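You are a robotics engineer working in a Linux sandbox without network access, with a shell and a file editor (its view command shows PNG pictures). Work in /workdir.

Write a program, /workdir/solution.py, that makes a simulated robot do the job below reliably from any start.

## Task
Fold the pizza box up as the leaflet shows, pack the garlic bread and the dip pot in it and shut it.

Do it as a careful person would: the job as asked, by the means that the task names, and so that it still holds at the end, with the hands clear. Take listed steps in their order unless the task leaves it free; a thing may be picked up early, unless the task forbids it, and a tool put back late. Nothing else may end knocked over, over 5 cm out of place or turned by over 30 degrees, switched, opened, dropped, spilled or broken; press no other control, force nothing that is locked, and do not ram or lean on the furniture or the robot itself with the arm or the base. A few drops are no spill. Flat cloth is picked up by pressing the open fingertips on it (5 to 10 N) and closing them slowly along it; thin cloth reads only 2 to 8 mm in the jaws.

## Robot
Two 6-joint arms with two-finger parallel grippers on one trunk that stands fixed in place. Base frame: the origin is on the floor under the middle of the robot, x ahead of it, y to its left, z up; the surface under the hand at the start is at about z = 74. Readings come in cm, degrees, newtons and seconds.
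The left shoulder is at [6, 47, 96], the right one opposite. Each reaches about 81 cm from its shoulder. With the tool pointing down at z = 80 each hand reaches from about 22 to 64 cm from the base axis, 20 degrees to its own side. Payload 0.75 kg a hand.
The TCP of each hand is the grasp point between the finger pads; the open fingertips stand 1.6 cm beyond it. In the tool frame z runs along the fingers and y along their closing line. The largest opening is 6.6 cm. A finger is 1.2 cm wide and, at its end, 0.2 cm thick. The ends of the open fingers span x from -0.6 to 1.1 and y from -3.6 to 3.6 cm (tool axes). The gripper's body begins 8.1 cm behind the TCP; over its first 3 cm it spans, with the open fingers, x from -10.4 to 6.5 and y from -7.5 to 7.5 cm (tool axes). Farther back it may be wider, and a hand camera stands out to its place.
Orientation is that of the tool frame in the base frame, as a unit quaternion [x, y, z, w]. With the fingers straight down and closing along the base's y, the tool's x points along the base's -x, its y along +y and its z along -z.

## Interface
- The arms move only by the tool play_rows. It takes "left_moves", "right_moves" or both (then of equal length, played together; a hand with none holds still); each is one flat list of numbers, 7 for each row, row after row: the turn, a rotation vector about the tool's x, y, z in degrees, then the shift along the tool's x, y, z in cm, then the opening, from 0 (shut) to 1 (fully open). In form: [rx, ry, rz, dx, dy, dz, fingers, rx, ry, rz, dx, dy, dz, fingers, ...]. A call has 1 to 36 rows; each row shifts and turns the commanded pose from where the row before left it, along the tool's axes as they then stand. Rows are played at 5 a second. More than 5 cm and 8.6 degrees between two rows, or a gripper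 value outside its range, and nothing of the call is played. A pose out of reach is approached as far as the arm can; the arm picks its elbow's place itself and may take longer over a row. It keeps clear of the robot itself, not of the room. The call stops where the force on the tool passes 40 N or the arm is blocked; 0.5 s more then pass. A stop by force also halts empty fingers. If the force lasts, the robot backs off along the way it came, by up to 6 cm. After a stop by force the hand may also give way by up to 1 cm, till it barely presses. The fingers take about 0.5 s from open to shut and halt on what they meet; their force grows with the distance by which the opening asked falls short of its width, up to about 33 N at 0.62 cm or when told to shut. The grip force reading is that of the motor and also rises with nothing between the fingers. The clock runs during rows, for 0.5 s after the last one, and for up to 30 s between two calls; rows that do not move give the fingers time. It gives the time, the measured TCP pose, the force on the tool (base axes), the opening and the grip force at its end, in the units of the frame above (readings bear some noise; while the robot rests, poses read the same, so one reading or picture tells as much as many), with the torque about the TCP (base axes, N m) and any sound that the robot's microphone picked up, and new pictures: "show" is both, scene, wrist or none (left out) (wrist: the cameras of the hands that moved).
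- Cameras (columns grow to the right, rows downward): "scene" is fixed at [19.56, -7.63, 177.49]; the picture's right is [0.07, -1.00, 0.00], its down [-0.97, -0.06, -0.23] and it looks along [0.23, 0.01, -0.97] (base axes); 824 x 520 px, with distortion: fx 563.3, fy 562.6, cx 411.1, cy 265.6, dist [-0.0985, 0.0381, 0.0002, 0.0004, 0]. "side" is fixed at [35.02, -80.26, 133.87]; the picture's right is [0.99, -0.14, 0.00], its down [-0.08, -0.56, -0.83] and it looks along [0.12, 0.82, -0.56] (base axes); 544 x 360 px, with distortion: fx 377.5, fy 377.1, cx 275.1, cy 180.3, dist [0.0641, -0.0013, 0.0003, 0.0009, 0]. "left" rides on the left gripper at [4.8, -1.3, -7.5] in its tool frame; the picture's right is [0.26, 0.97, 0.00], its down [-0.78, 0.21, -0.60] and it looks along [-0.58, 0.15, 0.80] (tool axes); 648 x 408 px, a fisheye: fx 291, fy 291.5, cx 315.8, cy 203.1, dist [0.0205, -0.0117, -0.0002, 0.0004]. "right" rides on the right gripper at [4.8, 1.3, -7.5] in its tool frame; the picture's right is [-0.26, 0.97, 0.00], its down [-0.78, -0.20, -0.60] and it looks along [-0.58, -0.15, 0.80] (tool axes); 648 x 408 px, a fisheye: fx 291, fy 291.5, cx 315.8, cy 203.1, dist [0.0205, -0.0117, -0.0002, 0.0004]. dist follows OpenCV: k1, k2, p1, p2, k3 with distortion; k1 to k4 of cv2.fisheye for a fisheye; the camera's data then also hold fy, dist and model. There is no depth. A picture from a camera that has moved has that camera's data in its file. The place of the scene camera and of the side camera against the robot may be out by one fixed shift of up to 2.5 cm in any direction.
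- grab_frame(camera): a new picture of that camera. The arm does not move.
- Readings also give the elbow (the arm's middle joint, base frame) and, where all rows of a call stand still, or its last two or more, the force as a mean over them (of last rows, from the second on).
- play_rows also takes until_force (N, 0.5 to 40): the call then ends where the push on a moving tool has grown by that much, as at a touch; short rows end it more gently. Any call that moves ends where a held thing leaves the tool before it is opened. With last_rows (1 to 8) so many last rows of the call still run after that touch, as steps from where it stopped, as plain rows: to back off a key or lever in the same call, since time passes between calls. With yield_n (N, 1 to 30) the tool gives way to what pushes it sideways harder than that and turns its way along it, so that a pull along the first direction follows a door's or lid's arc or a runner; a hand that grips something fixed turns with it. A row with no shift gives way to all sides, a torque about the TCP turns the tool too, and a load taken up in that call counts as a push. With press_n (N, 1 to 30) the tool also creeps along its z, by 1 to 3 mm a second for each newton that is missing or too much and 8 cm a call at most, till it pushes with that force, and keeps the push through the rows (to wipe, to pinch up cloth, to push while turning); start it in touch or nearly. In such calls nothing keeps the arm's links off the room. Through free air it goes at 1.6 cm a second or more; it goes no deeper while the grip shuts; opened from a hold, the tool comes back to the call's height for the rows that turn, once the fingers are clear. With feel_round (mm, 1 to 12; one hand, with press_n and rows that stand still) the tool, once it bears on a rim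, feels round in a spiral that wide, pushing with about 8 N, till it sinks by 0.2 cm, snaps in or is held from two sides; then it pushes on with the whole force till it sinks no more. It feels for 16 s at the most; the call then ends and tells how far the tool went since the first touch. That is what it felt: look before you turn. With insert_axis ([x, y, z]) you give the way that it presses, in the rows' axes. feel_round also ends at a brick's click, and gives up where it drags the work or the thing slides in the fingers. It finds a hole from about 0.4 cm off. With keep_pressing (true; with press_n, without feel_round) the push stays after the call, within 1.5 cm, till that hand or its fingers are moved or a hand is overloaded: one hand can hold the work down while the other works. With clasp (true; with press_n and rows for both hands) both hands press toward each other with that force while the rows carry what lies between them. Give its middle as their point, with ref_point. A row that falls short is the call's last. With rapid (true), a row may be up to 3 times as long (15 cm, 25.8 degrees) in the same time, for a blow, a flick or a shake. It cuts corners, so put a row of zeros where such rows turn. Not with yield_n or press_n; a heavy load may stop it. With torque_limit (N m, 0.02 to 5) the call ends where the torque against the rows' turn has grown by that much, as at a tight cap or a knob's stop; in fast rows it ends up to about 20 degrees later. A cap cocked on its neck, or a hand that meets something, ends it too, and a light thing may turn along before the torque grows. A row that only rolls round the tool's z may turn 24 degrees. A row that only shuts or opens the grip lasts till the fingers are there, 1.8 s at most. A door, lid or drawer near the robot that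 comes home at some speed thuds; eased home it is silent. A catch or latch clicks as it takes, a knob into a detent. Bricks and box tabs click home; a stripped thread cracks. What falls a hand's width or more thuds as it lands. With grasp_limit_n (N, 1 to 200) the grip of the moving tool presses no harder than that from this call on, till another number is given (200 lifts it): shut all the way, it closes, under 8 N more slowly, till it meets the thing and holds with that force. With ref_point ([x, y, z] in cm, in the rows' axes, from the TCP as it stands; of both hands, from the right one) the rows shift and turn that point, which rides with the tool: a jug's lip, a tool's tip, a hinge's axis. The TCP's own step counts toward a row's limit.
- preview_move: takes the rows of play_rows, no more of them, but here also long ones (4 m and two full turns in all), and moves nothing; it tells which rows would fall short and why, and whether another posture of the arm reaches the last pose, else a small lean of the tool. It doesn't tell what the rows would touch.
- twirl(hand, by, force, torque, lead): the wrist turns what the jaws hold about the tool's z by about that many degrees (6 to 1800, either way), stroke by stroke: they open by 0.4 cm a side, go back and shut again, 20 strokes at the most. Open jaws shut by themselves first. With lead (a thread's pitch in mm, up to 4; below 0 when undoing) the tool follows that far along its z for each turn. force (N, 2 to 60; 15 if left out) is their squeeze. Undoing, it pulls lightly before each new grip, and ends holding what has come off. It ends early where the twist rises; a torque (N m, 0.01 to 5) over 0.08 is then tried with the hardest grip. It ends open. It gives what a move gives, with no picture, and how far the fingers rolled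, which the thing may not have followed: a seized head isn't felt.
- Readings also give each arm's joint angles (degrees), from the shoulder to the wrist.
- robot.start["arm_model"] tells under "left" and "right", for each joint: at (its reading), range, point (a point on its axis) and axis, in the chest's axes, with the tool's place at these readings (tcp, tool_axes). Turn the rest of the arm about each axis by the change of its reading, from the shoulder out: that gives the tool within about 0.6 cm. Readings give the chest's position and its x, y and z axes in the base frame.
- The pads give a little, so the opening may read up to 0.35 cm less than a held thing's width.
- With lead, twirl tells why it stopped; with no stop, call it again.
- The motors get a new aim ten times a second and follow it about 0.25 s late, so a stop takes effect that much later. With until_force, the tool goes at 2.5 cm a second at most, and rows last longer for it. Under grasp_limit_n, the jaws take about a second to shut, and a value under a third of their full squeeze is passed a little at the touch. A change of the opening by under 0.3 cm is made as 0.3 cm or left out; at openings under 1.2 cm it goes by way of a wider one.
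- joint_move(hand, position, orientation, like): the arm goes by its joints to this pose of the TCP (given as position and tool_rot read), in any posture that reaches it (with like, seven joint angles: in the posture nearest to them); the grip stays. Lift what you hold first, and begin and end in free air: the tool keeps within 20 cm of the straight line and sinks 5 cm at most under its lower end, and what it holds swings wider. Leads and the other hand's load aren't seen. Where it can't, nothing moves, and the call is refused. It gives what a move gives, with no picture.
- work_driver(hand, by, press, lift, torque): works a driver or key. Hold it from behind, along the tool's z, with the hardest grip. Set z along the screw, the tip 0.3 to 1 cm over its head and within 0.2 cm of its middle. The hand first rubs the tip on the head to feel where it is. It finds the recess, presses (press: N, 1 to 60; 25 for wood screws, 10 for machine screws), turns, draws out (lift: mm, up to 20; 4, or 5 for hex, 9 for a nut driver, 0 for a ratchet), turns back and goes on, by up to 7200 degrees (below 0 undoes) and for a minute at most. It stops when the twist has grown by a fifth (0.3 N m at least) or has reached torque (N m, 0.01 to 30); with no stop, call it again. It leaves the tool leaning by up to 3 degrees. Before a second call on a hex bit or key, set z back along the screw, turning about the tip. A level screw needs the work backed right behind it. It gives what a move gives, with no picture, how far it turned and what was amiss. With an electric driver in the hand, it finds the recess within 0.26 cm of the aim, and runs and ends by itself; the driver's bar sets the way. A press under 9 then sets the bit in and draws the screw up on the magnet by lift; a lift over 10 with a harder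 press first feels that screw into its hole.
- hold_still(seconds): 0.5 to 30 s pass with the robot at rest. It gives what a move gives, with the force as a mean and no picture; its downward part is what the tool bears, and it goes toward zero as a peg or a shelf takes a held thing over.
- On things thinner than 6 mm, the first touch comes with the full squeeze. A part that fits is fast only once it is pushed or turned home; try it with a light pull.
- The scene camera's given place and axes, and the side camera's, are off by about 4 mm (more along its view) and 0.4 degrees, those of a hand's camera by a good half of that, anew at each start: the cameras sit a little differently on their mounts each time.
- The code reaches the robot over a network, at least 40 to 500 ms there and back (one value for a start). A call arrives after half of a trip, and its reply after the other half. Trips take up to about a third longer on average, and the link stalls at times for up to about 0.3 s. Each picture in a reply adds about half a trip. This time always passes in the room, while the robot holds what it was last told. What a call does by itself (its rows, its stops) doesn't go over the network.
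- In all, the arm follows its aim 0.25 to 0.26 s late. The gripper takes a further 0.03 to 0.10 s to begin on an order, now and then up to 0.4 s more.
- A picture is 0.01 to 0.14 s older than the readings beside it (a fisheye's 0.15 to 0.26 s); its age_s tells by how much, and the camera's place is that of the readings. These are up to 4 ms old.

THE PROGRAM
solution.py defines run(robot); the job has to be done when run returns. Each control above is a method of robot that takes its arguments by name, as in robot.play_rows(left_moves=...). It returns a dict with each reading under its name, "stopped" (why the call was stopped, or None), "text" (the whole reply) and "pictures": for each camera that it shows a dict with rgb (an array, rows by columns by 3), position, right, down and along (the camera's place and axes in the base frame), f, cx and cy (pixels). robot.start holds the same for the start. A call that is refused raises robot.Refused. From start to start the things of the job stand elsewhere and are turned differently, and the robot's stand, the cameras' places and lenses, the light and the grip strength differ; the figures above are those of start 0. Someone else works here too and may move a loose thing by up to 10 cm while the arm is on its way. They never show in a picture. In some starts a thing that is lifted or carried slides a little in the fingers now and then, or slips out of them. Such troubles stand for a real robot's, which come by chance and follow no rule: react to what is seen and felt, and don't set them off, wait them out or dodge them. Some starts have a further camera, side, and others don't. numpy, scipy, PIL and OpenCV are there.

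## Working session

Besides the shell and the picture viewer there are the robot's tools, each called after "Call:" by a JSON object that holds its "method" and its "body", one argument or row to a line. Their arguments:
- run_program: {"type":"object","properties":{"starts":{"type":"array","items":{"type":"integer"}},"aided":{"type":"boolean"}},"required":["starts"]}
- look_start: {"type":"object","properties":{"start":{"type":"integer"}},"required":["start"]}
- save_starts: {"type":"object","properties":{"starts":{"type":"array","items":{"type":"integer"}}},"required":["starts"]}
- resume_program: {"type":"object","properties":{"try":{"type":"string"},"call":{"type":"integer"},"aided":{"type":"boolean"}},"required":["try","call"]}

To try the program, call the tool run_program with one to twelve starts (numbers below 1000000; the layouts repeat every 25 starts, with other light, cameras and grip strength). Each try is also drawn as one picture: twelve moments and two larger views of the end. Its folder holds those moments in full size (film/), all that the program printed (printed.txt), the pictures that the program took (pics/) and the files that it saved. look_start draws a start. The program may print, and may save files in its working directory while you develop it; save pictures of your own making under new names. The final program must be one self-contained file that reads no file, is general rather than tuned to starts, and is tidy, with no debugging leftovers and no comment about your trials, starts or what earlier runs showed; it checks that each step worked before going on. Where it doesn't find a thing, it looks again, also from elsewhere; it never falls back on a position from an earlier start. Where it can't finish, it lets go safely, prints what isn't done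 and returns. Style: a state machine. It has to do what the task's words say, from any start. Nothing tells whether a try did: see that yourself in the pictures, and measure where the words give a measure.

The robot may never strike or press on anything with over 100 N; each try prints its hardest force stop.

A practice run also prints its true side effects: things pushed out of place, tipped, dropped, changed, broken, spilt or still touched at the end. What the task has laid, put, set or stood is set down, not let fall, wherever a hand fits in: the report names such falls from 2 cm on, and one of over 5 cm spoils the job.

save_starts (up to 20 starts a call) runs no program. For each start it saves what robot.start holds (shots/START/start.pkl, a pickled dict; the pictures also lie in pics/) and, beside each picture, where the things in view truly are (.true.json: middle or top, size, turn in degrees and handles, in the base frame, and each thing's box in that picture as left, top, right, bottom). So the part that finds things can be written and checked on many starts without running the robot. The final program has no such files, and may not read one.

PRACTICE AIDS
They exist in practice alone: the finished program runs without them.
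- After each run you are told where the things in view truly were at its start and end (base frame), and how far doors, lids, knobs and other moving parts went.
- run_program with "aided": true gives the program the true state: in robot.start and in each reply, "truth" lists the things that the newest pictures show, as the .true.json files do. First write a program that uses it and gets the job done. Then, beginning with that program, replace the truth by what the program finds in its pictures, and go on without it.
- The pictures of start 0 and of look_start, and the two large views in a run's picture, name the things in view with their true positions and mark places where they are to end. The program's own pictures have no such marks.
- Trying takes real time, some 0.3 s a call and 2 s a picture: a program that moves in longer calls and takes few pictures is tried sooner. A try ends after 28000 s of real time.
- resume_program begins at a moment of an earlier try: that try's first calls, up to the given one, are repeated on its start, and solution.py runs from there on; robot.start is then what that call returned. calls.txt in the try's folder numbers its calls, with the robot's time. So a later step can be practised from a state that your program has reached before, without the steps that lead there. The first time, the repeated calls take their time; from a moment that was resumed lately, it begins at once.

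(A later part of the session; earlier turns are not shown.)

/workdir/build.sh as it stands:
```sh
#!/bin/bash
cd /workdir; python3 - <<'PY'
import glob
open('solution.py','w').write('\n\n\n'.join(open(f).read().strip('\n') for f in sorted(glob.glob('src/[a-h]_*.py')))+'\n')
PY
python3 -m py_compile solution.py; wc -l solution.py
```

View /workdir/runs/134_start119/film.png

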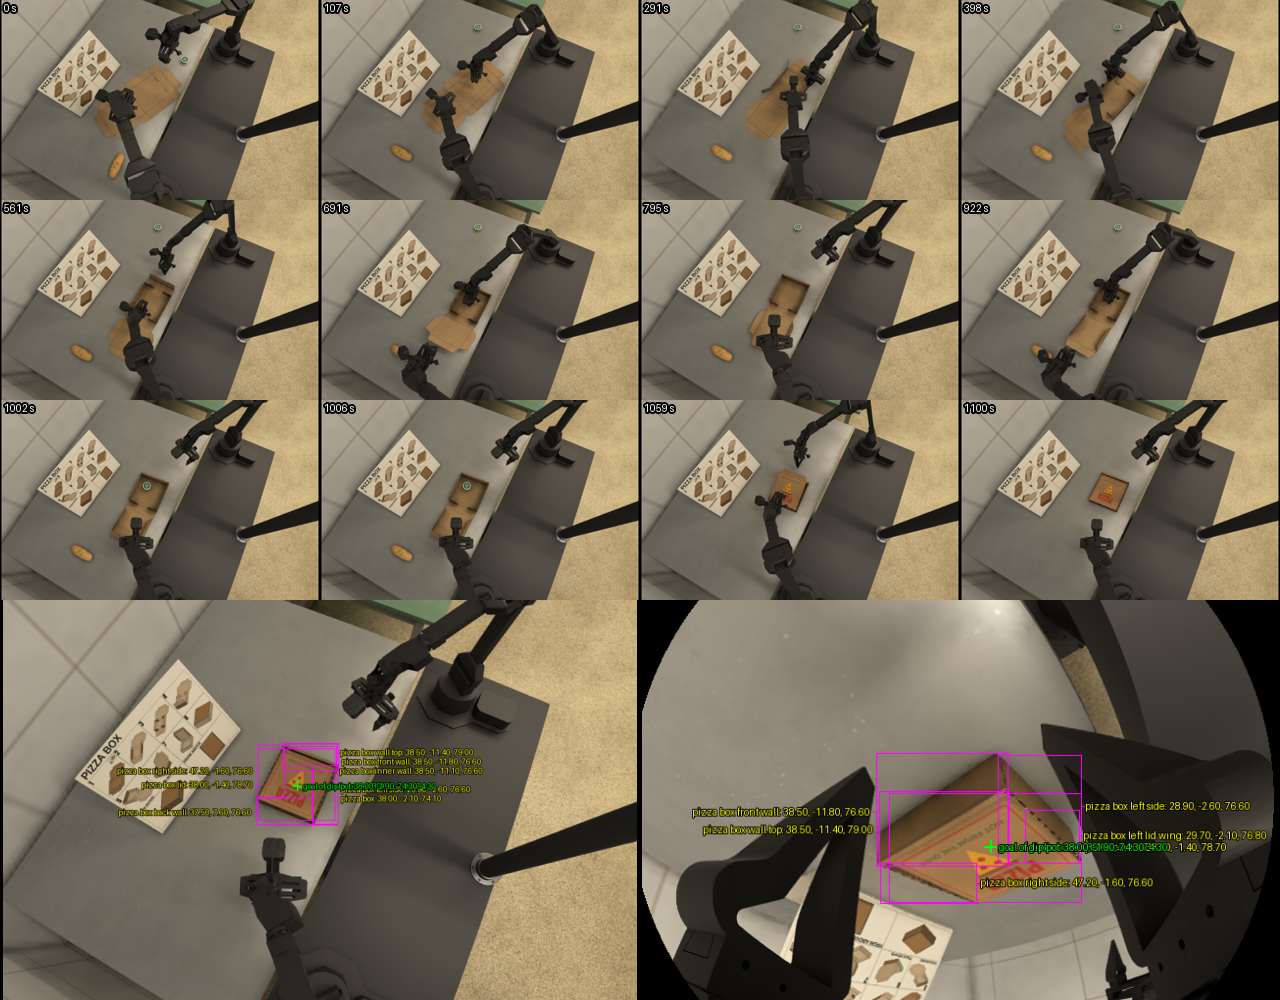

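```bash
cd /workdir && cp solution.py good_134.py && rm -rf src_134 && cp -r src src_134
awk 'length>140{print FILENAME": "FNR": "$0}' src/*.py
```

```text
src/e_eyes.py: 72:         self.clear = 1 - cv2.dilate(cv2.morphologyEx(dark.astype(np.uint8), cv2.MORPH_OPEN, np.ones((4, 4))), np.ones((4, 4))).astype(np.float32)
src/e_eyes.py: 183:         surprise = np.r_[(box.place - self.expected.place) / self.doubt, [(box.angles[n] - self.expected.angles[n]) / 6 for n in self.ranges]]
src/e_eyes.py: 195:             fits = cv2.matchTemplate(card[y:y + h + 2 * reach, x:x + w + 2 * reach], mask[y:y + h, x:x + w].astype(np.float32), cv2.TM_CCORR)
src/e_eyes.py: 243:     prior = np.r_[1, 1, 2, [spread[name] for name in CREASES], np.concatenate([[0.1] * 3 + [0.25] * 3 if s.view.arm else [0.04] * 3 + [0.02] * 3 for s in sights])]
src/e_eyes.py: 259:             return np.concatenate([[]] + [weight * edge_misfit(camera(i, x), np.einsum("nij,nj->ni", R[panel], local) + t[panel], pixels, normals)
src/e_eyes.py: 345:         x = least_squares(lambda x: np.r_[J @ x - offset[good], 0.02 * x[:2], 0.005 * x[2]], np.zeros(3), loss="cauchy", f_scale=reach / 3).x
src/f_act.py: 227:         rows = [at(start, push / 2, 0), *[at(a, push, np.interp(a, [start, start + 8, upto - 14, upto], [3, 4.5, 4.5, last])) for a in angles]]
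src/g_job.py: 297:             self.go(arm, *[span(contact(90, 92, max(a, inner), 3.7), 3.4, 3 * cos(a) * box.V - 6 * cos(a) * Z) for a in angles], step=0.4, swing=3)
src/g_job.py: 335:         self.go(self.aft, at(back, lid, 5), at(back, lid, 5), at(back + 1, lid, 3.5), *[at(a, min(11, lid + a - back)) for a in np.linspace(back + 3, 77 if again else 92, 14)])
src/g_job.py: 433:                 cost = strain(thing.centre, R) + strain(place, S) + 0.05 * lean + 0.05 * tip ** 2 + abs(arm.posture(Pose(thing.centre, R, 0))[0][5]) / 200
src/g_job.py: 547:         self.go(aft, *[self.on_lid(*step) for step in steps[1:]], self.on_lid(90, 40, 5.5, 42, 4), self.astride(55), self.astride(68), step=1.2)
```

```bash
cd /workdir && cat build.sh && wc -l src/*.py solution.py && cmp solution.py good_134.py && awk 'length>140 {print FILENAME": "FNR": "$0}' src/*.py
```

```text
#!/bin/bash
cd /workdir; python3 - <<'PY'
import glob
open('solution.py','w').write('\n\n\n'.join(open(f).read().strip('\n') for f in sorted(glob.glob('src/[a-h]_*.py')))+'\n')
PY
python3 -m py_compile solution.py; wc -l solution.py
    73 src/a_geom.py
   297 src/b_arm.py
   238 src/c_see.py
    71 src/d_box.py
   417 src/e_eyes.py
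   267 src/f_act.py
   627 src/g_job.py
     5 src/h_main.py
  1999 solution.py
  3994 total
src/e_eyes.py: 72:         self.clear = 1 - cv2.dilate(cv2.morphologyEx(dark.astype(np.uint8), cv2.MORPH_OPEN, np.ones((4, 4))), np.ones((4, 4))).astype(np.float32)
src/e_eyes.py: 183:         surprise = np.r_[(box.place - self.expected.place) / self.doubt, [(box.angles[n] - self.expected.angles[n]) / 6 for n in self.ranges]]
src/e_eyes.py: 195:             fits = cv2.matchTemplate(card[y:y + h + 2 * reach, x:x + w + 2 * reach], mask[y:y + h, x:x + w].astype(np.float32), cv2.TM_CCORR)
src/e_eyes.py: 243:     prior = np.r_[1, 1, 2, [spread[name] for name in CREASES], np.concatenate([[0.1] * 3 + [0.25] * 3 if s.view.arm else [0.04] * 3 + [0.02] * 3 for s in sights])]
src/e_eyes.py: 259:             return np.concatenate([[]] + [weight * edge_misfit(camera(i, x), np.einsum("nij,nj->ni", R[panel], local) + t[panel], pixels, normals)
src/e_eyes.py: 345:         x = least_squares(lambda x: np.r_[J @ x - offset[good], 0.02 * x[:2], 0.005 * x[2]], np.zeros(3), loss="cauchy", f_scale=reach / 3).x
src/f_act.py: 227:         rows = [at(start, push / 2, 0), *[at(a, push, np.interp(a, [start, start + 8, upto - 14, upto], [3, 4.5, 4.5, last])) for a in angles]]
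src/g_job.py: 297:             self.go(arm, *[span(contact(90, 92, max(a, inner), 3.7), 3.4, 3 * cos(a) * box.V - 6 * cos(a) * Z) for a in angles], step=0.4, swing=3)
src/g_job.py: 335:         self.go(self.aft, at(back, lid, 5), at(back, lid, 5), at(back + 1, lid, 3.5), *[at(a, min(11, lid + a - back)) for a in np.linspace(back + 3, 77 if again else 92, 14)])
src/g_job.py: 433:                 cost = strain(thing.centre, R) + strain(place, S) + 0.05 * lean + 0.05 * tip ** 2 + abs(arm.posture(Pose(thing.centre, R, 0))[0][5]) / 200
src/g_job.py: 547:         self.go(aft, *[self.on_lid(*step) for step in steps[1:]], self.on_lid(90, 40, 5.5, 42, 4), self.astride(55), self.astride(68), step=1.2)
```

```bash
cd /workdir && cat src/g_job.py
```

```text
# ---------------------------------------------------------------- the job

SQUEEZE = {"garlic bread": 4.5, "dip pot": 8}
HELD = (3.8, 5.25)
CARRIER = {"garlic bread": "left", "dip pot": "right"}
EAR_TURN = {"back": 156, "front": 150}
EAR_IN = {"back": 80, "front": 76}
WING_IN = 87
PAD_TILT = 14
FRONT_CHAIN = ("front", "top", "inner")
EARS = [name for name in CREASES if "ear" in name.split()]
PATIENCE = 5    # setbacks that are borne in one state

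# Each state: what it is to do, and the kinds of creases that may have moved if it fails.
STATES = {
    "survey": ("finding the blank", ()),
    "make_room": ("making room for the blank", ()),
    "position": ("sliding the blank into reach", ()),
    "sides": ("raising the sides", ("side", "ear")),
    "ears": ("turning the ears in", ("side", "ear")),
    "hook": ("creasing the top of the front wall", ("front", "top", "ear")),
    "front_wall": ("locking the front wall", ("front", "top", "inner")),
    "back_wall": ("raising the back wall", ("back", "lid")),
    "wings": ("turning the wings in", ("back", "lid", "wing")),
    "crease_wings": ("creasing the wings", ("back", "lid", "wing")),
    "flap": ("turning the flap in", ("back", "lid", "flap")),
    "pack": ("packing the garlic bread and the dip pot", ("back", "lid")),
    "shut": ("shutting the lid", ("back", "lid", "flap")),
}


class Job(Hands):
    """The state machine. A state is a method that does a step, checks it, and names the next state."""

    latched = False    # whether the front wall's tabs are home

    def look(self, **ranges):
        """Find the box anew; for the creases named: the least, the likely and the most angle."""
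        return self.eyes.look(ranges)

    def about(self, less, more, *creases):
        """Ranges round the angles last seen."""
        return {name: self.box.angles[name] + np.array([-less, 0, more]) for name in creases}

    def find(self, name):
        """The bread or the pot. If it is hidden, the hands get out of the way; if it glares, they look for it themselves."""
        for make_way in (None, self.stand_back, self.step_aside):
            if make_way:
                make_way()
            if thing := self.eyes.find(name):
                return thing
        carrier = self.rig.arms[CARRIER[name]]
        for arm in (carrier, self.other(carrier)):
            for x, y in ((28, 38), (25, 10), (38, 24)):
                self.travel(arm, Pose([x, arm.side * y, TABLE + 24], DOWN, OPENING), 24)
                if thing := self.eyes.find(name, arm):
                    return thing
            self.travel(arm, self.aside(arm), 24)
        raise Failed(f"the {name} is not to be seen")

    # -------- before folding

    def survey(self):
        self.step_aside()
        share = self.eyes.survey()
        self.step_aside()
        place = self.box.place
        if share < 0.7 or np.any(np.abs(self.look().place - place) > [0.5, 0.5, 1.5]):
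            raise Failed("the views of the blank do not agree")
        return "make_room"

    def make_room(self):
        """Lay the bread and the pot aside if the blank or the hands need their place."""
        for name, hand in CARRIER.items():
            arm = self.rig.arms[hand]
            x, y = (self.find(name).outline() * [1, arm.side, 0]).min(0)[:2]
            if not (y > 48 or (x > 49 and y > 36) if arm is self.fore else x > 50 and y > 42):
                self.carry(name, np.array([57, arm.side * 49, TABLE]), -X)
                self.travel(arm, self.aside(arm))
        return "position"

    def position(self):
        self.slide_to(self.station(39, -8, -18), 1.2)
        return "sides"

    def slide_to(self, goal, within):
        for attempt in range(9):
            off = goal - self.look().place
            if np.linalg.norm(off[:2]) < within and abs(off[2]) < 4:
                if attempt:
                    self.stand_back()
                return
            place = self.box.place + off * [1, 1, 1.25] / max(1, abs(off[2]) / 30)
            self.slide(place)
            self.eyes.expect((place + self.box.place) / 2, np.abs(place - self.box.place) / 2)
        raise Failed("the blank does not slide into reach")

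    # -------- sides and ears

    def sides(self):
        for name in ("far", "near"):
            for attempt in range(7):
                if self.box.angles[name + " side"] > 80:
                    break
                if attempt == 6:
                    raise Failed(f"the {name} side does not come up")
                self.slide_to(self.station(39, -8, -18), 2.5)
                self.fold_side(name)
        return "ears"

    def hold_for(self, sign, v):
        """Hold the card down beside a crease that runs along the box. Returns the hand that is to fold it, and its axes."""
        arm, away = (self.fore, 48) if sign > 0 else (self.aft, 40)
        holder, box = self.other(arm), self.box
        self.stand(holder, box.at(0, v), leaning(31, polar(away, self.own(holder), -sign * box.U)[0], -box.U), 17 if sign > 0 else 20)
        return arm, leaning(25, self.own(arm), -box.U)

    def fold_over(self, arm, R, sign, hinge, length, start, upto, height):
        out = sign * self.box.U
        if sign > 0:
            self.sweep(arm, turn(cross(Z, out) * 8) @ R, hinge, out, length, start, upto, 6, 10, height)
        else:
            self.sweep(arm, R, hinge, out, length, start, upto, 6, 10, height, heel=14)

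    def fold_side(self, name):
        sign, side = SIDES[name], name + " side"
        v, height = 1.5 if sign > 0 else 3.0, 8
        arm, R = self.hold_for(sign, v)
        box = self.look()
        for push in (14, 13, 15, 14, 12):
            if box.angles[side] < 13:
                out = sign * box.U
                self.pry(arm, peg(R, -out), box.at(sign * 9.17, v - sign * 0.7), out, 4.87, push, 8, 36, height,
                         brace=push - 4 if sign < 0 else 0)
                box, height = self.eyes.look({side: (0, 8, 40)}), 2
        if box.angles[side] < 6:
            self.stand_back()
            return
        self.fold_over(arm, R, sign, box.at(sign * 9.17, v - sign * 6), 4.87, box.angles[side], 154, 8 if box.angles[side] > 15 else height)
        self.stand_back()
        self.eyes.look({side: (0, 88, 110), name + " front ear": (-60, -20, 5), name + " back ear": (-60, -20, 5)})

    def ears(self):
        tries = collections.Counter()
        while loose := self.ears_out(0, *(["back"] if self.latched else EAR_IN)):
            name, end = loose[0]
            if tries[name, end] == 3:
                raise Failed(f"the {name} {end} ear does not stay in")
            self.fold_ear(name, end, EAR_TURN[end] + (0, 7, 12)[tries[name, end]])
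            tries[name, end] += 1
        return "back_wall" if self.latched else "hook"

    def ears_out(self, by, *ends):
        """An ear that stands out blocks the wall that is to come up behind it."""
        return [(name, end) for name in SIDES for end in ends if self.box.angles[f"{name} {end} ear"] < EAR_IN[end] - by]

    def fold_ear(self, name, end, upto):
        sign, way, ear = SIDES[name], 1 if end == "back" else -1, f"{name} {end} ear"
        arm = self.aft if way > 0 else self.fore
        holder = self.other(arm)
        place = (34, 2 - 2 * way, -10) if sign > 0 else (40, -3 - 3 * way, -10 if way > 0 else 0)
        crowded = self.box.angles[f"{name} {'front' if way > 0 else 'back'} ear"] > 30
        self.haul(holder, self.side_grip(holder, sign, -way * (5.2 if crowded else 5.8)), self.station(*place))
        box = self.eyes.look({name + " side": (80, 90, 100)} | self.about(25, 15, ear))

        def at(angle, pull):
            along, round_ = polar(angle, way * box.V, -sign * box.U)
            point = box.at(sign * 9.17, way * 9.32, 2.7) + 4.2 * along
            R = tool_axes(-Z + along * (along @ self.relief(arm, point)), sign * along)
            return Pose(point + 0.3 * pull * round_, R, 0.9, 1.5 * pull * round_)

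        last = self.fork(arm, at, np.clip(box.angles[ear], -20, 80), upto, Z, 8)
        self.go(arm, last.but(5 * Z))
        self.let_go(holder)
        self.stand_back()
        self.eyes.look(self.about(40, 15, *EARS) | {ear: (-50, 84, 110), name + " side": (70, 88, 105)})

    # -------- the front wall

    def hook(self):
        """Crease the top of the front wall, so that one hand can roll it over the ears."""
        if self.box.angles["top"] > 50:
            return "front_wall"
        self.haul(self.aft, self.side_grip(self.aft, 1, 2), self.station(35.5, 2.5, 0))
        self.let_go(self.aft)
        box = self.look()
        if box.angles["top"] < 20:
            self.stand(self.aft, box.at(0, 0), leaning(25, box.V, -box.U), 17)
            self.loosen(self.fore, "inner", -19.97, ("front",), 0.8, (8, 10, 6), 5, 40)
            self.bend_top()
        self.stand(self.aft, self.box.at(0, 2), leaning(27, self.box.V, -self.box.U), 17)
        box = self.look(front=(0, 5, 20), top=(0, 35, 60))
        R = leaning(25, 0.15 * box.U - box.V, -box.U)
        self.sweep(self.fore, R, box.at(0, -14.55), -box.V, 5.42, box.angles["front"] + box.angles["top"], 130, 4, 5, 2)
        if self.look(front=(0, 8, 25), top=(0, 70, 100)).angles["top"] < 50:
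            raise Failed("the top of the front wall does not take its crease")
        return "front_wall"

    def loosen(self, arm, panel, v, creases, enough, pushes, pull, upto):
        """Pry up an end of the blank till its edge stays off the table."""
        box, way = self.look(), np.sign(v)
        for attempt in range(8):
            if box.on(panel, [0, v, -CARD / 2])[2] > TABLE + enough:
                return
            out = way * box.V
            self.pry(arm, pad(leaning(PAD_TILT, out, -box.U), -out, 3.2), box.at(0, way * 9.65), out, abs(v) - 9.65,
                     pushes[attempt % len(pushes)], pull, upto, 8 if attempt == 0 else 2)
            box = self.eyes.look({crease: (0, 3, 22) for crease in creases})
        raise Failed("an end of the blank does not come off the table")

    def bend_top(self):
        box = self.box
        R = leaning(35, 0.15 * box.U - box.V, -box.U)
        _, v, height = box.local(box.on("inner", [0, -19.97, 0]))
        self.travel(self.fore, pad(R, box.V, 2.6)(box.at(0, v - 1.2, 0.5)), 2)
        self.go(self.fore, pad(R, box.V, 2.6)(box.at(0, v + 0.6 * (min(height, 2) - 0.5), 0.25)), step=0.5)
        self.rig.settle(self.fore)
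        self.stand(self.aft, box.at(0, -12.4), leaning(35, box.V, -box.U), 17)
        box = self.look(front=(0, 0, 5), top=(0, 4, 15))

        def at(angle, pull=0):
            along, round_ = polar(angle, -box.V, Z)
            finger = pad(R, box.V, np.interp(angle, [10, 55], [2.6, 1.6]))
            return finger(box.at(0, -14.55) + 4.8 * along, pull * (round_ - 0.6 * along))

        self.go(self.fore, *[at(a, 7) for a in range(6, 36, 5)], *[at(a, 5) for a in range(40, 71, 6)])
        self.dwell(3)
        self.go(self.fore, at(55), at(40), at(30).but(-1.5 * box.V), step=1.2)

    def front_wall(self):
        if self.box.angles["front"] < 35 and self.ears_out(6, "front"):
            return "ears"
        self.stand(self.aft, self.box.at(0, 5.5), leaning(27, self.box.V, -self.box.U))
        if self.look().angles["front"] < 35:
            self.raise_front()
            if self.look(front=(0, 50, 70)).angles["front"] < 35:
                raise Failed("the front wall does not come up")
        rolled, self.rig.heard = self.box.angles["front"] > 72, ""
        if rolled:
            self.travel(self.fore, self.straddle(-10.2, 0.6, 0, 4))
        else:
            self.roll_over()
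        clicked = self.work_tabs_home()
        self.let_go(self.fore)
        self.stand_back()
        upright = self.look(front=(35, 90, 95), top=(60, 84, 105), inner=(0, 96, 105)).angles["front"] > 72
        self.latched = upright and (clicked or rolled)
        if not self.latched:
            raise Failed("the tabs of the inner wall are not in their slots")
        return "back_wall"

    def raise_front(self):
        box = self.box
        finger = peg(leaning(38, 0.15 * box.U - box.V, -box.U), box.V)

        def at(angle, pull=0, off=0):
            along, round_ = polar(angle, -box.V, Z)
            point = (box.at(0, -9.65 - off, 0.15) + np.interp(angle, [20, 50], [5.0, 4.0]) * along
                     - np.interp(angle, [20, 50, 90], [0.3, 0.6, 0.15]) * round_)
            return finger(point, pull * (round_ - np.interp(angle, [20, 60], [1.2, 0]) * along))

        self.travel(self.fore, at(6, 0, 3.2).but(0.3 * Z), 7)
        self.go(self.fore, at(6, 0, 1), at(6), at(6, 2), *[at(a, 5) for a in range(10, 46, 5)], step=0.6)
        self.go(self.fore, *[at(a, 5) for a in range(48, 89, 5)])
        self.dwell(5)
        self.go(self.fore, *[at(a) for a in (80, 70, 60, 50)], at(45, 0, 1.5), step=1.2)

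    def straddle(self, v, height, lean, width, force=NO_PUSH):
        """The fore hand astride the front wall, given by the tip of its outer finger."""
        box = self.box
        R = tool_axes(-Z + tan(lean) * box.V + np.interp(lean, [10, 30], [0.12, -0.1]) * box.U, -box.U)
        return pad(R, box.V, width)(box.at(0, v, height), force)

    def roll_over(self):
        """The outer finger holds the wall upright while the inner one turns the inner wall down."""
        box, arm = self.box, self.fore
        front, top, inner = (box.angles[name] for name in FRONT_CHAIN)

        def contact(front, top, inner, radius):
            return box.local(box.but(front=front, top=top, inner=inner).on("inner", [0, -15.24 - radius, -CARD / 2]))[1:]

        def span(point, outer_height, force):
            dv, dh = point - [-9.8, min(outer_height, point[1])]
            return self.straddle(-9.8, point[1] - dh, np.degrees(np.arctan2(dh, dv)), np.hypot(dv, dh), force)

        lean, top = 44, min(top + 4, 90)
        width = (contact(90, top, inner, 2.4)[0] + 9.8) / cos(lean)
        rising = [self.straddle(*(contact(a, top, inner, 2.4) - width * np.array([cos(lean), sin(lean)])), lean, width, push * box.V)
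                  for a, push in zip(np.linspace(front, 90, 7), (0, 2, 3, 4, 4, 4, 4))]
        self.travel(arm, rising[0].but(0.6 * Z - 1.5 * box.V), 8)
        self.rig.settle(arm)
        self.go(arm, *rising, step=1)
        held = box.local(rising[-1].tip)[2] - width / 2 * sin(lean)
        self.go(arm, *[span(contact(90, top + t * (92 - top), inner, 2.4 + 1.3 * t), held + t * (3.4 - held), 3 * box.V - 4 * t * Z)
                       for t in np.linspace(0.2, 1, 5)], step=0.5, swing=3)
        for angles in ((10, 20, 30), (40, 50, 60)):
            self.go(arm, *[span(contact(90, 92, max(a, inner), 3.7), 3.4, 3 * cos(a) * box.V - 6 * cos(a) * Z) for a in angles], step=0.4, swing=3)
        self.go(arm, self.straddle(-9.9, 0.6, 0, 3.1), step=0.3)

    def work_tabs_home(self):
        """Squeeze the double wall and rock it: the tabs creep over the floor till they click into their slots."""
< truncated lines 302-341 >
...ck()
            self.eyes.look(self.about(40, 15, "near back ear", "far back ear"))
            raise Failed("the back wall does not come up")
        self.haul(self.fore, self.front_grip, self.station(38.5, -1, 3))
        self.let_go(self.fore)
        return "flap" if again else "wings"

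    def see_lid(self, **ranges):
        return self.eyes.look(self.about(20, 12, "back") | self.about(10, 10, "lid") | ranges)

    def wings(self):
        """Start the wings' creases while the lid is up."""
        box = self.see_lid()
        self.stand(self.fore, box.at(0, 4), leaning(25, -box.V, -box.U), 14)
        for name in ("far", "near"):
            for attempt in range(4):
                if self.see_lid(**({name + " wing": (0, 45, 90)} if attempt else {})).angles[name + " wing"] > 20:
                    break
                if attempt == 3:
                    raise Failed(f"the {name} wing does not take its crease")
                self.fork_wing(name)
                self.stand_back(self.aft)
        self.stand(self.aft, self.box.at(0, 23), tool_axes(-Z, self.box.V), 8, self.box.height() + 4)
        self.dwell(4)
        self.stand_back()
        self.look(back=(-2, 2, 25), lid=(-10, 1, 10))
        return "crease_wings"

    def crease_wings(self):
        """Turn the wings right over on the table, so that they spring back to a little over square."""
        for name in ("far", "near"):
            sign, wing = SIDES[name], name + " wing"
            for upto in (162, 168, 174, None):
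                if self.box.angles[wing] > WING_IN + 3 * bool(upto):
                    break
                if not upto:
                    raise Failed(f"the {wing} does not stay in")
                self.haul(self.fore, self.front_grip, self.station(35.5, -29, -12))
                self.let_go(self.fore)
                arm, R = self.hold_for(sign, 27 if sign > 0 else 22.5)
                box = self.look(back=(-3, 2, 15), lid=(-10, 0, 10))
                self.fold_over(arm, R, sign, box.at(sign * 8.7, 21.5 if sign > 0 else 28), 4.14, box.angles[wing], upto, 8)
                self.stand_back()
                self.eyes.look({wing: (20, 96, 125), "back": (-3, 2, 15), "lid": (-10, 1, 10)})
        self.haul(self.fore, self.front_grip, self.station(35.5, 2.5, 0))
        self.let_go(self.fore)
        return "back_wall"

    def fork_wing(self, name):
        box, sign = self.box, SIDES[name]
        across, up, normal = box.frame("lid")[0].T

        def at(angle, pull):
            along, round_ = polar(angle, sign * across, normal)
            slope = np.interp(along @ box.U, [-1, -0.7, 0, 1], [0, 0.22, 0.7, 0.12])
            point = box.on("lid", [sign * 8.7, 28.8, 0]) + (3.2 - 1.5 * slope) * along
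            return Pose(point + 0.25 * pull * round_, tool_axes(-up - slope * along, along), 0.6, pull * round_)

        last = self.fork(self.aft, at, box.angles[name + " wing"], 105, up, box.height() + 4, 2)
        self.go(self.aft, last.but(5 * up))

    def flap(self):
        """The flap is left springy: its push on the inner wall keeps the lid shut."""
        for attempt in range(4):
            self.stand_back()
            box = self.see_lid(flap=(-10, 56 if attempt else self.box.angles["flap"], 85))
            if box.angles["flap"] > 48:
                return "pack"
            _, up, normal = box.frame("lid")[0].T

            def at(angle, _):
                along = polar(angle, up, normal)[0]
                return Pose(box.on("lid", [0, 32.87, 0]) + 1.2 * along, tool_axes(-along, -box.U), 0.6)

            last = self.fork(self.aft, at, box.angles["flap"], 116, up, box.height() + 4, 4)
            self.go(self.aft, last.but(-5 * last.R[:, 2]))
        raise Failed("the flap does not take its crease")

    # -------- the bread and the pot

    def grasp_for(self, arm, thing, place, way):
        """Tool axes for taking a thing and for setting it down lengthwise along 'way', leaning that way."""
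        def strain(point, R):
            q, stretch = arm.posture(Pose(point, R, 0))
            return (max(0, stretch - 52) ** 2 + max(0, 22 - stretch) ** 2 + max(0, 28 - q[4]) + max(0, q[4] - 100)
                    + max(0, abs(q[5]) - 150))

        best = (np.inf,)
        for end in thing.ends():
            for lean, tip in itertools.product((0, 10, 20, 30), (0, -6, 6, -12, 12)):
                R = turn(end * tip) @ leaning(lean, end, end)
                S = turn(Z * np.degrees(np.arctan2(cross(end, way)[2], end @ way))) @ R
                cost = strain(thing.centre, R) + strain(place, S) + 0.05 * lean + 0.05 * tip ** 2 + abs(arm.posture(Pose(thing.centre, R, 0))[0][5]) / 200
                best = min(best, (cost, R, S), key=lambda choice: choice[0])
        return best[1:]

    def hover(self, arm, name, place, way):
        """Bring the open hand over a thing. Returns its poses for taking the thing and for setting it down."""
        thing = unconfirmed = None
        for _ in range(6):
            thing = before = thing or self.find(name)
            R, S = self.grasp_for(arm, thing, place, way)
            lift = (0.35 + 0.52 * abs(R[2, 0]) + 3.3 * abs(R[2, 1])) * Z
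            near = np.linalg.norm(arm.goal.tip - thing.centre) < 9
            self.travel(arm, Pose(thing.centre + lift + 5 * Z, R, OPENING), 0 if near else self.box.height() + 5)
            self.rig.settle(arm)
            thing = self.eyes.close_up(thing, arm) or unconfirmed
            unconfirmed = None if thing else before
            if thing and thing.distance(before) < 0.5:
                return Pose(thing.centre + lift, R, OPENING), Pose(place + lift, S, 0)
        raise Failed(f"the {name} does not stay in its place")

    def carry(self, name, place, way, route=()):
        """Take a thing, carry it low by way of some points, and set it down."""
        arm = self.rig.arms[CARRIER[name]]
        grasp, down = self.hover(arm, name, place, way)
        self.go(arm, grasp.but(2 * Z), grasp, step=1)
        for _ in range(7):
            before = arm.width
            self.go(arm, *[grasp.but(width=0)] * 4, grasp_limit_n=SQUEEZE[name])
            if before - arm.width < 0.12:
                if arm.width < HELD[1]:
                    break
                grasp, down = grasp.but(0.2 * Z), down.but(0.2 * Z)    # fingers that rub on the table do not close
        width = arm.width
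        if HELD[0] < width < HELD[1]:
            self.go(arm, grasp.but(1.5 * Z, width=0), step=0.8, free=True, carrying=True)
        if not HELD[0] < arm.width < HELD[1] or width - arm.width > 0.4:
            raise Failed(f"the {name} is not in the fingers")
        stops = [arm.goal.but(Z), *[down.but(point - place) for point in route or [place + 2.5 * Z]]]
        legs = [pose for a, b in zip(stops, stops[1:]) for pose in arm.across(a, b)]
        if not self.rig.move({arm: [stops[0], *legs, down.but(1.5 * Z)]}, free=True, carrying=True):
            if not self.grips(arm, name, width):
                raise Failed(f"the {name} has slipped out of the fingers")
            self.go(arm, *self.over(arm, down.but(1.5 * Z), stops[-1].tip[2] - TABLE), free=True, carrying=True)
        self.go(arm, down, down.but(-0.1 * Z), step=0.5, carrying=True)
        free = down.but(width=min(OPENING, arm.width + 1.2))
        self.go(arm, free, free, free, free.but(8 * Z), grasp_limit_n=FULL_GRIP)

    def grips(self, arm, name, width):
        """Whether the jaws, squeezing anew, still stand at about that width."""
        self.go(arm, *[arm.goal.but(width=0)] * 4, grasp_limit_n=SQUEEZE[name])
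        return width - arm.width < 0.4

    def pack(self):
        for name in ("dip pot", "garlic bread"):
            arm = self.rig.arms[CARRIER[name]]
            box = self.see_lid()
            if not self.packed(name):
                u, v = (3.3, 3.5 if arm is self.aft else -3.5) if name == "dip pot" else (-2.8, 0.3)
                route = [(18, 24, 2.5), (15, 13, 6.3)] if arm is self.aft else [(u + 6, -26, 2.5), (u + 3, -19, 6.3)]
                self.carry(name, box.at(u, v, CARD), self.own(arm), [box.at(*point) for point in route + [(u, v, 6.3)]])
                self.stand_back()
                if not self.packed(name):
                    raise Failed(f"the {name} does not lie in the box")
        return "shut"

    def packed(self, name):
        u, v, _ = np.abs(self.box.local(self.find(name).outline())).max(0)
        return u < 7.8 and v < 8.5

    # -------- shutting

    def shut(self):
        if not self.is_shut():
            self.lower_lid()
            for attempt in range(4):
                if self.tuck():
                    break
            self.stand_back()
            self.dwell(3)
            self.look(back=(20, 88, 95), lid=(20, 94, 100), flap=(20, 85, 100))
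            if not self.is_shut():
                raise Failed("the lid does not stay shut")
        return "done"

    def is_shut(self):
        angles = self.box.angles
        return angles["back"] > 80 and angles["back"] + angles["lid"] > 173

    def on_lid(self, back, lid, radius, lean, width=SHUT):
        """The aft hand's upper finger on the outside of the lid, at a radius from the lid's crease."""
        box, R = self.box, leaning(lean, self.box.V, -self.box.U)
        point = box.but(back=back, lid=lid).on("lid", [0, 14.55 + radius, -0.27])
        return Pose(point - R[:, 1] * np.sign(R[2, 1]) * (width / 2 + 0.1), R, width)

    def astride(self, lid, force=0, brace=0):
        """The aft hand with one finger on the lid and the other behind the back wall."""
        pose = self.on_lid(90, lid, 5.2, np.interp(lid, [55, 68, 80], [40, 37, 33]), OPENING)
        return pose.but(force=-force * Z - brace * self.box.V)

    def lower_lid(self):
        """Bring the lid over till it is ajar; the fore hand keeps the box from sliding away."""
        box, fore, aft = self.see_lid(), self.fore, self.aft
        stop = peg(leaning(50, -box.V, -box.U), box.V)
        self.travel(fore, stop(box.at(0, -10.6, 3.3)), 9)
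        self.go(fore, stop(box.at(0, -9.9, 3.3)), step=0.4)
        back, lid = box.angles["back"], box.angles["lid"]
        steps = [(55, 5, 16, 48), (75, 14, 14, 45), (85, 25, 9, 45)]
        if back + lid < 50:
            steps = [(back, lid, 16.5, 50), (back + 10, lid, 16, 50), *steps]
        else:
            steps = [(back, lid, 10, 45), *[step for step in steps if step[0] + step[1] > back + lid]]
        behind = self.on_lid(*steps[0]).but(-1.6 * box.frame("lid")[0][:, 2])
        self.travel(aft, behind.but(5 * box.V + Z), box.height() + 4)
        self.go(aft, behind)
        self.go(aft, *[self.on_lid(*step) for step in steps[1:]], self.on_lid(90, 40, 5.5, 42, 4), self.astride(55), self.astride(68), step=1.2)

    def tuck(self):
        """The fore hand bends the flap in, leads it down behind the front wall and presses the lid home."""
        fore, aft = self.fore, self.aft
        R = leaning(38, -self.box.V, -self.box.U)
        clear = Pose(self.box.at(0, -15, 8), R, SHUT)
        self.go(fore, *fore.across(fore.goal, fore.goal.but(-2.5 * self.box.V)), clear, free=True)
        self.go(aft, self.astride(73), step=0.5)
        box = self.look(back=(80, 89, 95), lid=(55, 69, 85), flap=(30, 55, 85))
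        back, lid, flap = (box.angles[name] for name in ("back", "lid", "flap"))

        def at(lid, flap, push=0, off=0):
            lowered = box.but(lid=lid, flap=flap)
            return Pose(lowered.on("flap", [0, 36.15, -CARD / 2 - 0.3 - off]), R, SHUT, push * lowered.frame("flap")[0][:, 2])

        self.go(fore, at(lid, flap, 0, 1.2), free=True)
        self.rig.settle(fore)
        sunk, shares = max(lid, min(lid + 3, 165 - back)), np.linspace(0, 1, 11)
        self.together({fore: [at(np.interp(t, [0, 0.5], [lid, sunk]), flap + t * (107 - flap), 8 * t) for t in shares],
                       aft: [self.astride(73, 0, 5 * t) for t in shares]}, step=5)
        lids = np.linspace(sunk, 170 - back, 6)[1:]
        self.together({fore: [at(a, 102, 8) for a in lids], aft: [self.astride(a, 5, 5) for a in lids]}, step=5)
        self.go(aft, self.astride(82, 9, 5))
        clear = fore.goal.but(-2.5 * box.V + Z, force=NO_PUSH)
        self.together({fore: [fore.goal.but(force=NO_PUSH), clear], aft: [self.astride(82, 9)]}, step=0.6)
        angles = self.look(back=(78, 88, 95), lid=(70, 88, 97), flap=(20, 85, 105)).angles
        if angles["flap"] < 55 or angles["back"] + angles["lid"] < 169.5:
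            return False

        def press(height, force=0):
            return Pose(box.at(0, -6.5, height), leaning(25, -box.V, -box.U), SHUT, -force * Z)

        self.go(fore, clear.but(5 * Z), press(11))
        heights = np.linspace(8.5, 5.3, 6)
        self.together({fore: [press(h, 4) for h in heights], aft: [self.astride(a, 6) for a in np.linspace(82, 90, 6)]}, step=5)
        self.go(fore, press(5.2, 7))
        home = box.local(fore.now().tip)[2] < 6.0
        if home:
            self.dwell(6)
            self.go(aft, self.astride(90).but(Z), self.astride(90).but(3 * Z + box.V), step=0.5)
        self.go(fore, press(5.8), press(9), step=0.6)
        return home

    # -------- running the states

    def withdraw(self):
        """Let go and lift the hands clear, by whichever way is free."""
        self.rig.relax()
        for arm in self.rig.arms.values():
            width = arm.goal.width if arm.goal.width >= SHUT else min(OPENING, arm.width + 2.5)
            for way in (-arm.goal.R[:, 2], Z, unit(arm.shoulder - arm.goal.tip)):
                with contextlib.suppress(Failed):
                    pose = arm.goal.but(width=width)
                    self.go(arm, pose, pose, pose, pose.but(6 * way), grasp_limit_n=FULL_GRIP)
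                    break

    def look_again(self, state):
        if self.box is not None and state != "survey":
            self.stand_back()
            self.eyes.look({name: (-50 if name in EARS else -3, angle, 110) for name, angle in self.box.angles.items()
                            if name.split()[-1] in STATES[state][1]})

    def run(self, state="survey"):
        setbacks, lost = collections.Counter(), False
        while state != "done" and setbacks[state] <= PATIENCE:
            try:
                if lost:
                    self.look_again(state)
                following, lost = getattr(self, state)(), False
                setbacks[state] += following in STATES and list(STATES).index(following) < list(STATES).index(state)
                state = following
            except (Failed, self.rig.robot.Refused) as trouble:
                print(f"Setback in {STATES[state][0]}: {trouble}.")
                setbacks[state] += 1
                lost = True
                self.withdraw()
        if state == "done":
            print("The box is folded, packed and shut.")
        else:
            print("Not done: " + "; ".join(task for task, _ in list(STATES.values())[list(STATES).index(state):]) + ".")
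```

```bash
cd /workdir && sed -n 300,345p src/g_job.py; echo -------; sed -n 66,76p src/e_eyes.py; echo ...; sed -n 178,198p src/e_eyes.py; echo ...; sed -n 236,266p src/e_eyes.py; echo ...; sed -n 338,350p src/e_eyes.py; echo ...; sed -n 218,234p src/f_act.py; cat src/h_main.py
```

```text
    def work_tabs_home(self):
        """Squeeze the double wall and rock it: the tabs creep over the floor till they click into their slots."""
        arm = self.fore
        squeeze = arm.goal.but(width=0, force=NO_PUSH)
        self.go(arm, squeeze, squeeze, squeeze)
        for lean in (4, 12, 4, -4) * 8:
            if "click" in self.rig.heard:
                break
            pose = self.straddle(-9.8, 0.6, lean, arm.width, -6 * self.box.V).but(width=0)
            self.go(arm, pose, pose)
        pose = self.straddle(-9.8, 0.6, 0, arm.width).but(width=0)
        self.go(arm, pose, pose)
        return "click" in self.rig.heard

    # -------- the lid

    def back_wall(self):
        """Raise the back wall and the lid. That is done again after the wings, which are creased on the table."""
        box = self.box
        if box.angles["back"] < 10 and self.ears_out(5, "back"):
            return "ears"
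        again = min(box.angles[name + " wing"] for name in SIDES) > WING_IN
        self.stand(self.fore, box.at(0, 2), leaning(25, -box.V, -box.U), 14)
        self.loosen(self.aft, "flap", 37.02, ("back", "lid"), 1.0, (9, 7, 11), 1.5, 32)
        box = self.box

        def at(back, lid, width=2.0):
            raised, finger = box.but(back=back, lid=lid), pad(leaning(35, box.V, -box.U), -box.V, width)
            if back + lid > 55:
                return finger(raised.on("flap", [0, 35, -CARD / 2]))
            point = raised.on("flap", [0, 37.02, -CARD / 2]) - 2 * polar(55, box.V, Z)[0]
            return finger(point + max(0.0, TABLE + 0.3 - point[2]) * polar(55, box.V, Z)[0])

        back, lid = box.angles["back"], box.angles["lid"]
        self.travel(self.aft, at(back, lid, 5).but(2.5 * box.V), 2)
        self.go(self.aft, at(back, lid, 5), at(back, lid, 5), at(back + 1, lid, 3.5), *[at(a, min(11, lid + a - back)) for a in np.linspace(back + 3, 77 if again else 92, 14)])
        self.dwell(5)
        down = [at(a, 0) for a in (np.linspace(70, 28, 5) if again else np.linspace(85, 40, 5))]
        self.go(self.aft, *down, down[-1].but(3 * box.V + 3 * Z))
        angles = self.look(back=(0, 22 if again else 32, 70), lid=(0, 8, 35)).angles
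        if angles["back"] < 5 or angles["back"] + angles["lid"] < 16:
            self.stand_back()
            self.eyes.look(self.about(40, 15, "near back ear", "far back ear"))
            raise Failed("the back wall does not come up")
        self.haul(self.fore, self.front_grip, self.station(38.5, -1, 3))
        self.let_go(self.fore)
-------
        self.view, self.camera = view, view.camera(error)
        own = self.fingers(view, error) if view.arm else np.zeros(view.light.shape, bool)
        brown = (view.brown > 0.14) & ~own
        self.level = np.percentile(view.light[brown if brown.sum() > 2000 else ~own], 70)
        light = view.light / self.level
        dark = own | (light < 0.13) | ((light < 0.45) & (view.brown < 0.08) & (view.green < 0.07))
        self.clear = 1 - cv2.dilate(cv2.morphologyEx(dark.astype(np.uint8), cv2.MORPH_OPEN, np.ones((4, 4))), np.ones((4, 4))).astype(np.float32)
        shade = np.log(light + 0.1).astype(np.float32)
        self.layers = np.dstack([shade, view.brown, self.clear, self.flutes(shade)]).astype(np.float32)
        self.card = cv2.resize(np.clip((view.brown - 0.1) / 0.04, -1, 1) * self.clear, None, fx=0.5, fy=0.5, interpolation=cv2.INTER_AREA)
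        self.weight = 0.4 if view.arm else 1.0
...
        self.sights, self.expected, self.ranges, self.doubt = sights, expected, ranges, doubt + [1, 1, 2]
        self.ways = [{name: 1} for name in CREASES if name in ranges]
        self.ways += [{PANELS[name][0]: 1, name: -1} for name in ("top", "lid") if name in ranges and PANELS[name][0] in ranges]

    def score(self, box, slack, chosen=True):
        surprise = np.r_[(box.place - self.expected.place) / self.doubt, [(box.angles[n] - self.expected.angles[n]) / 6 for n in self.ranges]]
        solid = Solid(box)
        return sum(sight.score(solid, slack, chosen) for sight in self.sights) - 12 * np.log1p(surprise ** 2).sum()

    def leap(self, box):
        """Wherever the box's outline holds most card in the scene picture."""
        sight, reach, best = self.sights[0], 40, (-np.inf, None)
        card = np.pad(sight.card, reach)
        for angle in np.arange(-12 - self.doubt[2], 12.1 + self.doubt[2], 3):
            turned = Box(box.place + angle * Z, box.angles)
            mask = sight.silhouette(Solid(turned), sight.camera)
            x, y, w, h = cv2.boundingRect(mask)
            fits = cv2.matchTemplate(card[y:y + h + 2 * reach, x:x + w + 2 * reach], mask[y:y + h, x:x + w].astype(np.float32), cv2.TM_CCORR)
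            _, fit, _, at = cv2.minMaxLoc(fits)
            if fit > best[0]:
                pixels = sight.camera.project(turned.origin + np.array([0 * X, X, Y]))
...
        return box


def refine(sights, box, spread):
    """Fit the place and all creases to the edges; the hand cameras may be off by a little."""
    start = np.r_[box.place, [box.angles[name] for name in CREASES]]
    size = len(start)
    prior = np.r_[1, 1, 2, [spread[name] for name in CREASES], np.concatenate([[0.1] * 3 + [0.25] * 3 if s.view.arm else [0.04] * 3 + [0.02] * 3 for s in sights])]
    x = np.zeros(len(prior))

    def boxed(x):
        return Box(start[:3] + x[:3], dict(zip(CREASES, start[3:] + x[3:size])))

    def camera(i, x):
        return sights[i].camera.moved(*x[size + 6 * i:size + 6 * i + 6].reshape(2, 3))

    for slack in (0.4, 0.3, 0.2, 0.15):
        solid = Solid(boxed(x))
        found = {i: m for i, sight in enumerate(sights) if (m := sight.matches(solid, camera(i, x), slack))}

        def misfit(x):
            box = boxed(x)
            R, t = (np.array(part) for part in zip(*(box.frame(name) for name in PANELS)))
            return np.concatenate([[]] + [weight * edge_misfit(camera(i, x), np.einsum("nij,nj->ni", R[panel], local) + t[panel], pixels, normals)
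                                          for i, (panel, local, pixels, normals, weight) in found.items()])

        error = misfit(x)
        J = np.stack([misfit(x + 0.01 * way) - error for way in np.eye(len(x))], 1) / 0.01
        step = np.zeros(len(x))
        for _ in range(4):
            trust = 0.25 / (1 + ((error + J @ step) / (3 * slack)) ** 2)
...
        gap = round(0.2 / (offsets[1] - offsets[0]))
        values, seen = sample(layer, line), sample(sight.clear, line).min(1) > 0.5
        offset, height, good = peaks((values[:, :-2 * gap] - values[:, 2 * gap:]) * (values[:, :-2 * gap] > -0.5), offsets[gap:-gap])
        good &= seen & (height > 0.8)
        if good.sum() < 15:
            return thing, 0.0
        J = np.c_[outs[:, :2], np.radians(np.cross(points - thing.centre, outs)[:, 2])][good]
        x = least_squares(lambda x: np.r_[J @ x - offset[good], 0.02 * x[:2], 0.005 * x[2]], np.zeros(3), loss="cauchy", f_scale=reach / 3).x
        thing = Thing(thing.name, thing.centre + [*x[:2], 0], thing.angle + x[2])
        share = np.count_nonzero(np.abs(J @ x - offset[good]) < 0.25) / max(20, seen.sum())
    return thing, share


...
        def at(angle, push, pull):
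            heeled = turn(cross(Z, out) * np.interp(angle, [100, upto], [0, heel])) @ R
            return self.rim(peg(heeled, -out), hinge, out, reach, angle, push, pull).but(-np.interp(angle, [50, 90], [under, 0]) * Z)

        if start < 15:
            self.meet(arm, finger, hinge + length * out, out, height)
        else:
            self.travel(arm, at(start, 0, 0).but((1.5 + (length - reach) + 0.8 * sin(start)) * out + 0.3 * Z), height)
        angles = np.linspace(start, upto, int((upto - start) / 8) + 2)
        rows = [at(start, push / 2, 0), *[at(a, push, np.interp(a, [start, start + 8, upto - 14, upto], [3, 4.5, 4.5, last])) for a in angles]]
        if not self.strive(arm, *rows):
            upto = min(angles, key=lambda a: np.linalg.norm(at(a, 0, 0).tip - arm.goal.tip))
        self.dwell(6)
        back = [at(a, 0, 0) for a in np.linspace(upto - 10, 0.55 * upto, 5)]
        self.go(arm, *back, back[-1].but(2.5 * out + 0.5 * Z), step=1.2)

    def haul(self, arm, grip, place):


def run(robot):
    rig = Rig(robot)
    Job(rig, Eyes(rig)).run()
```

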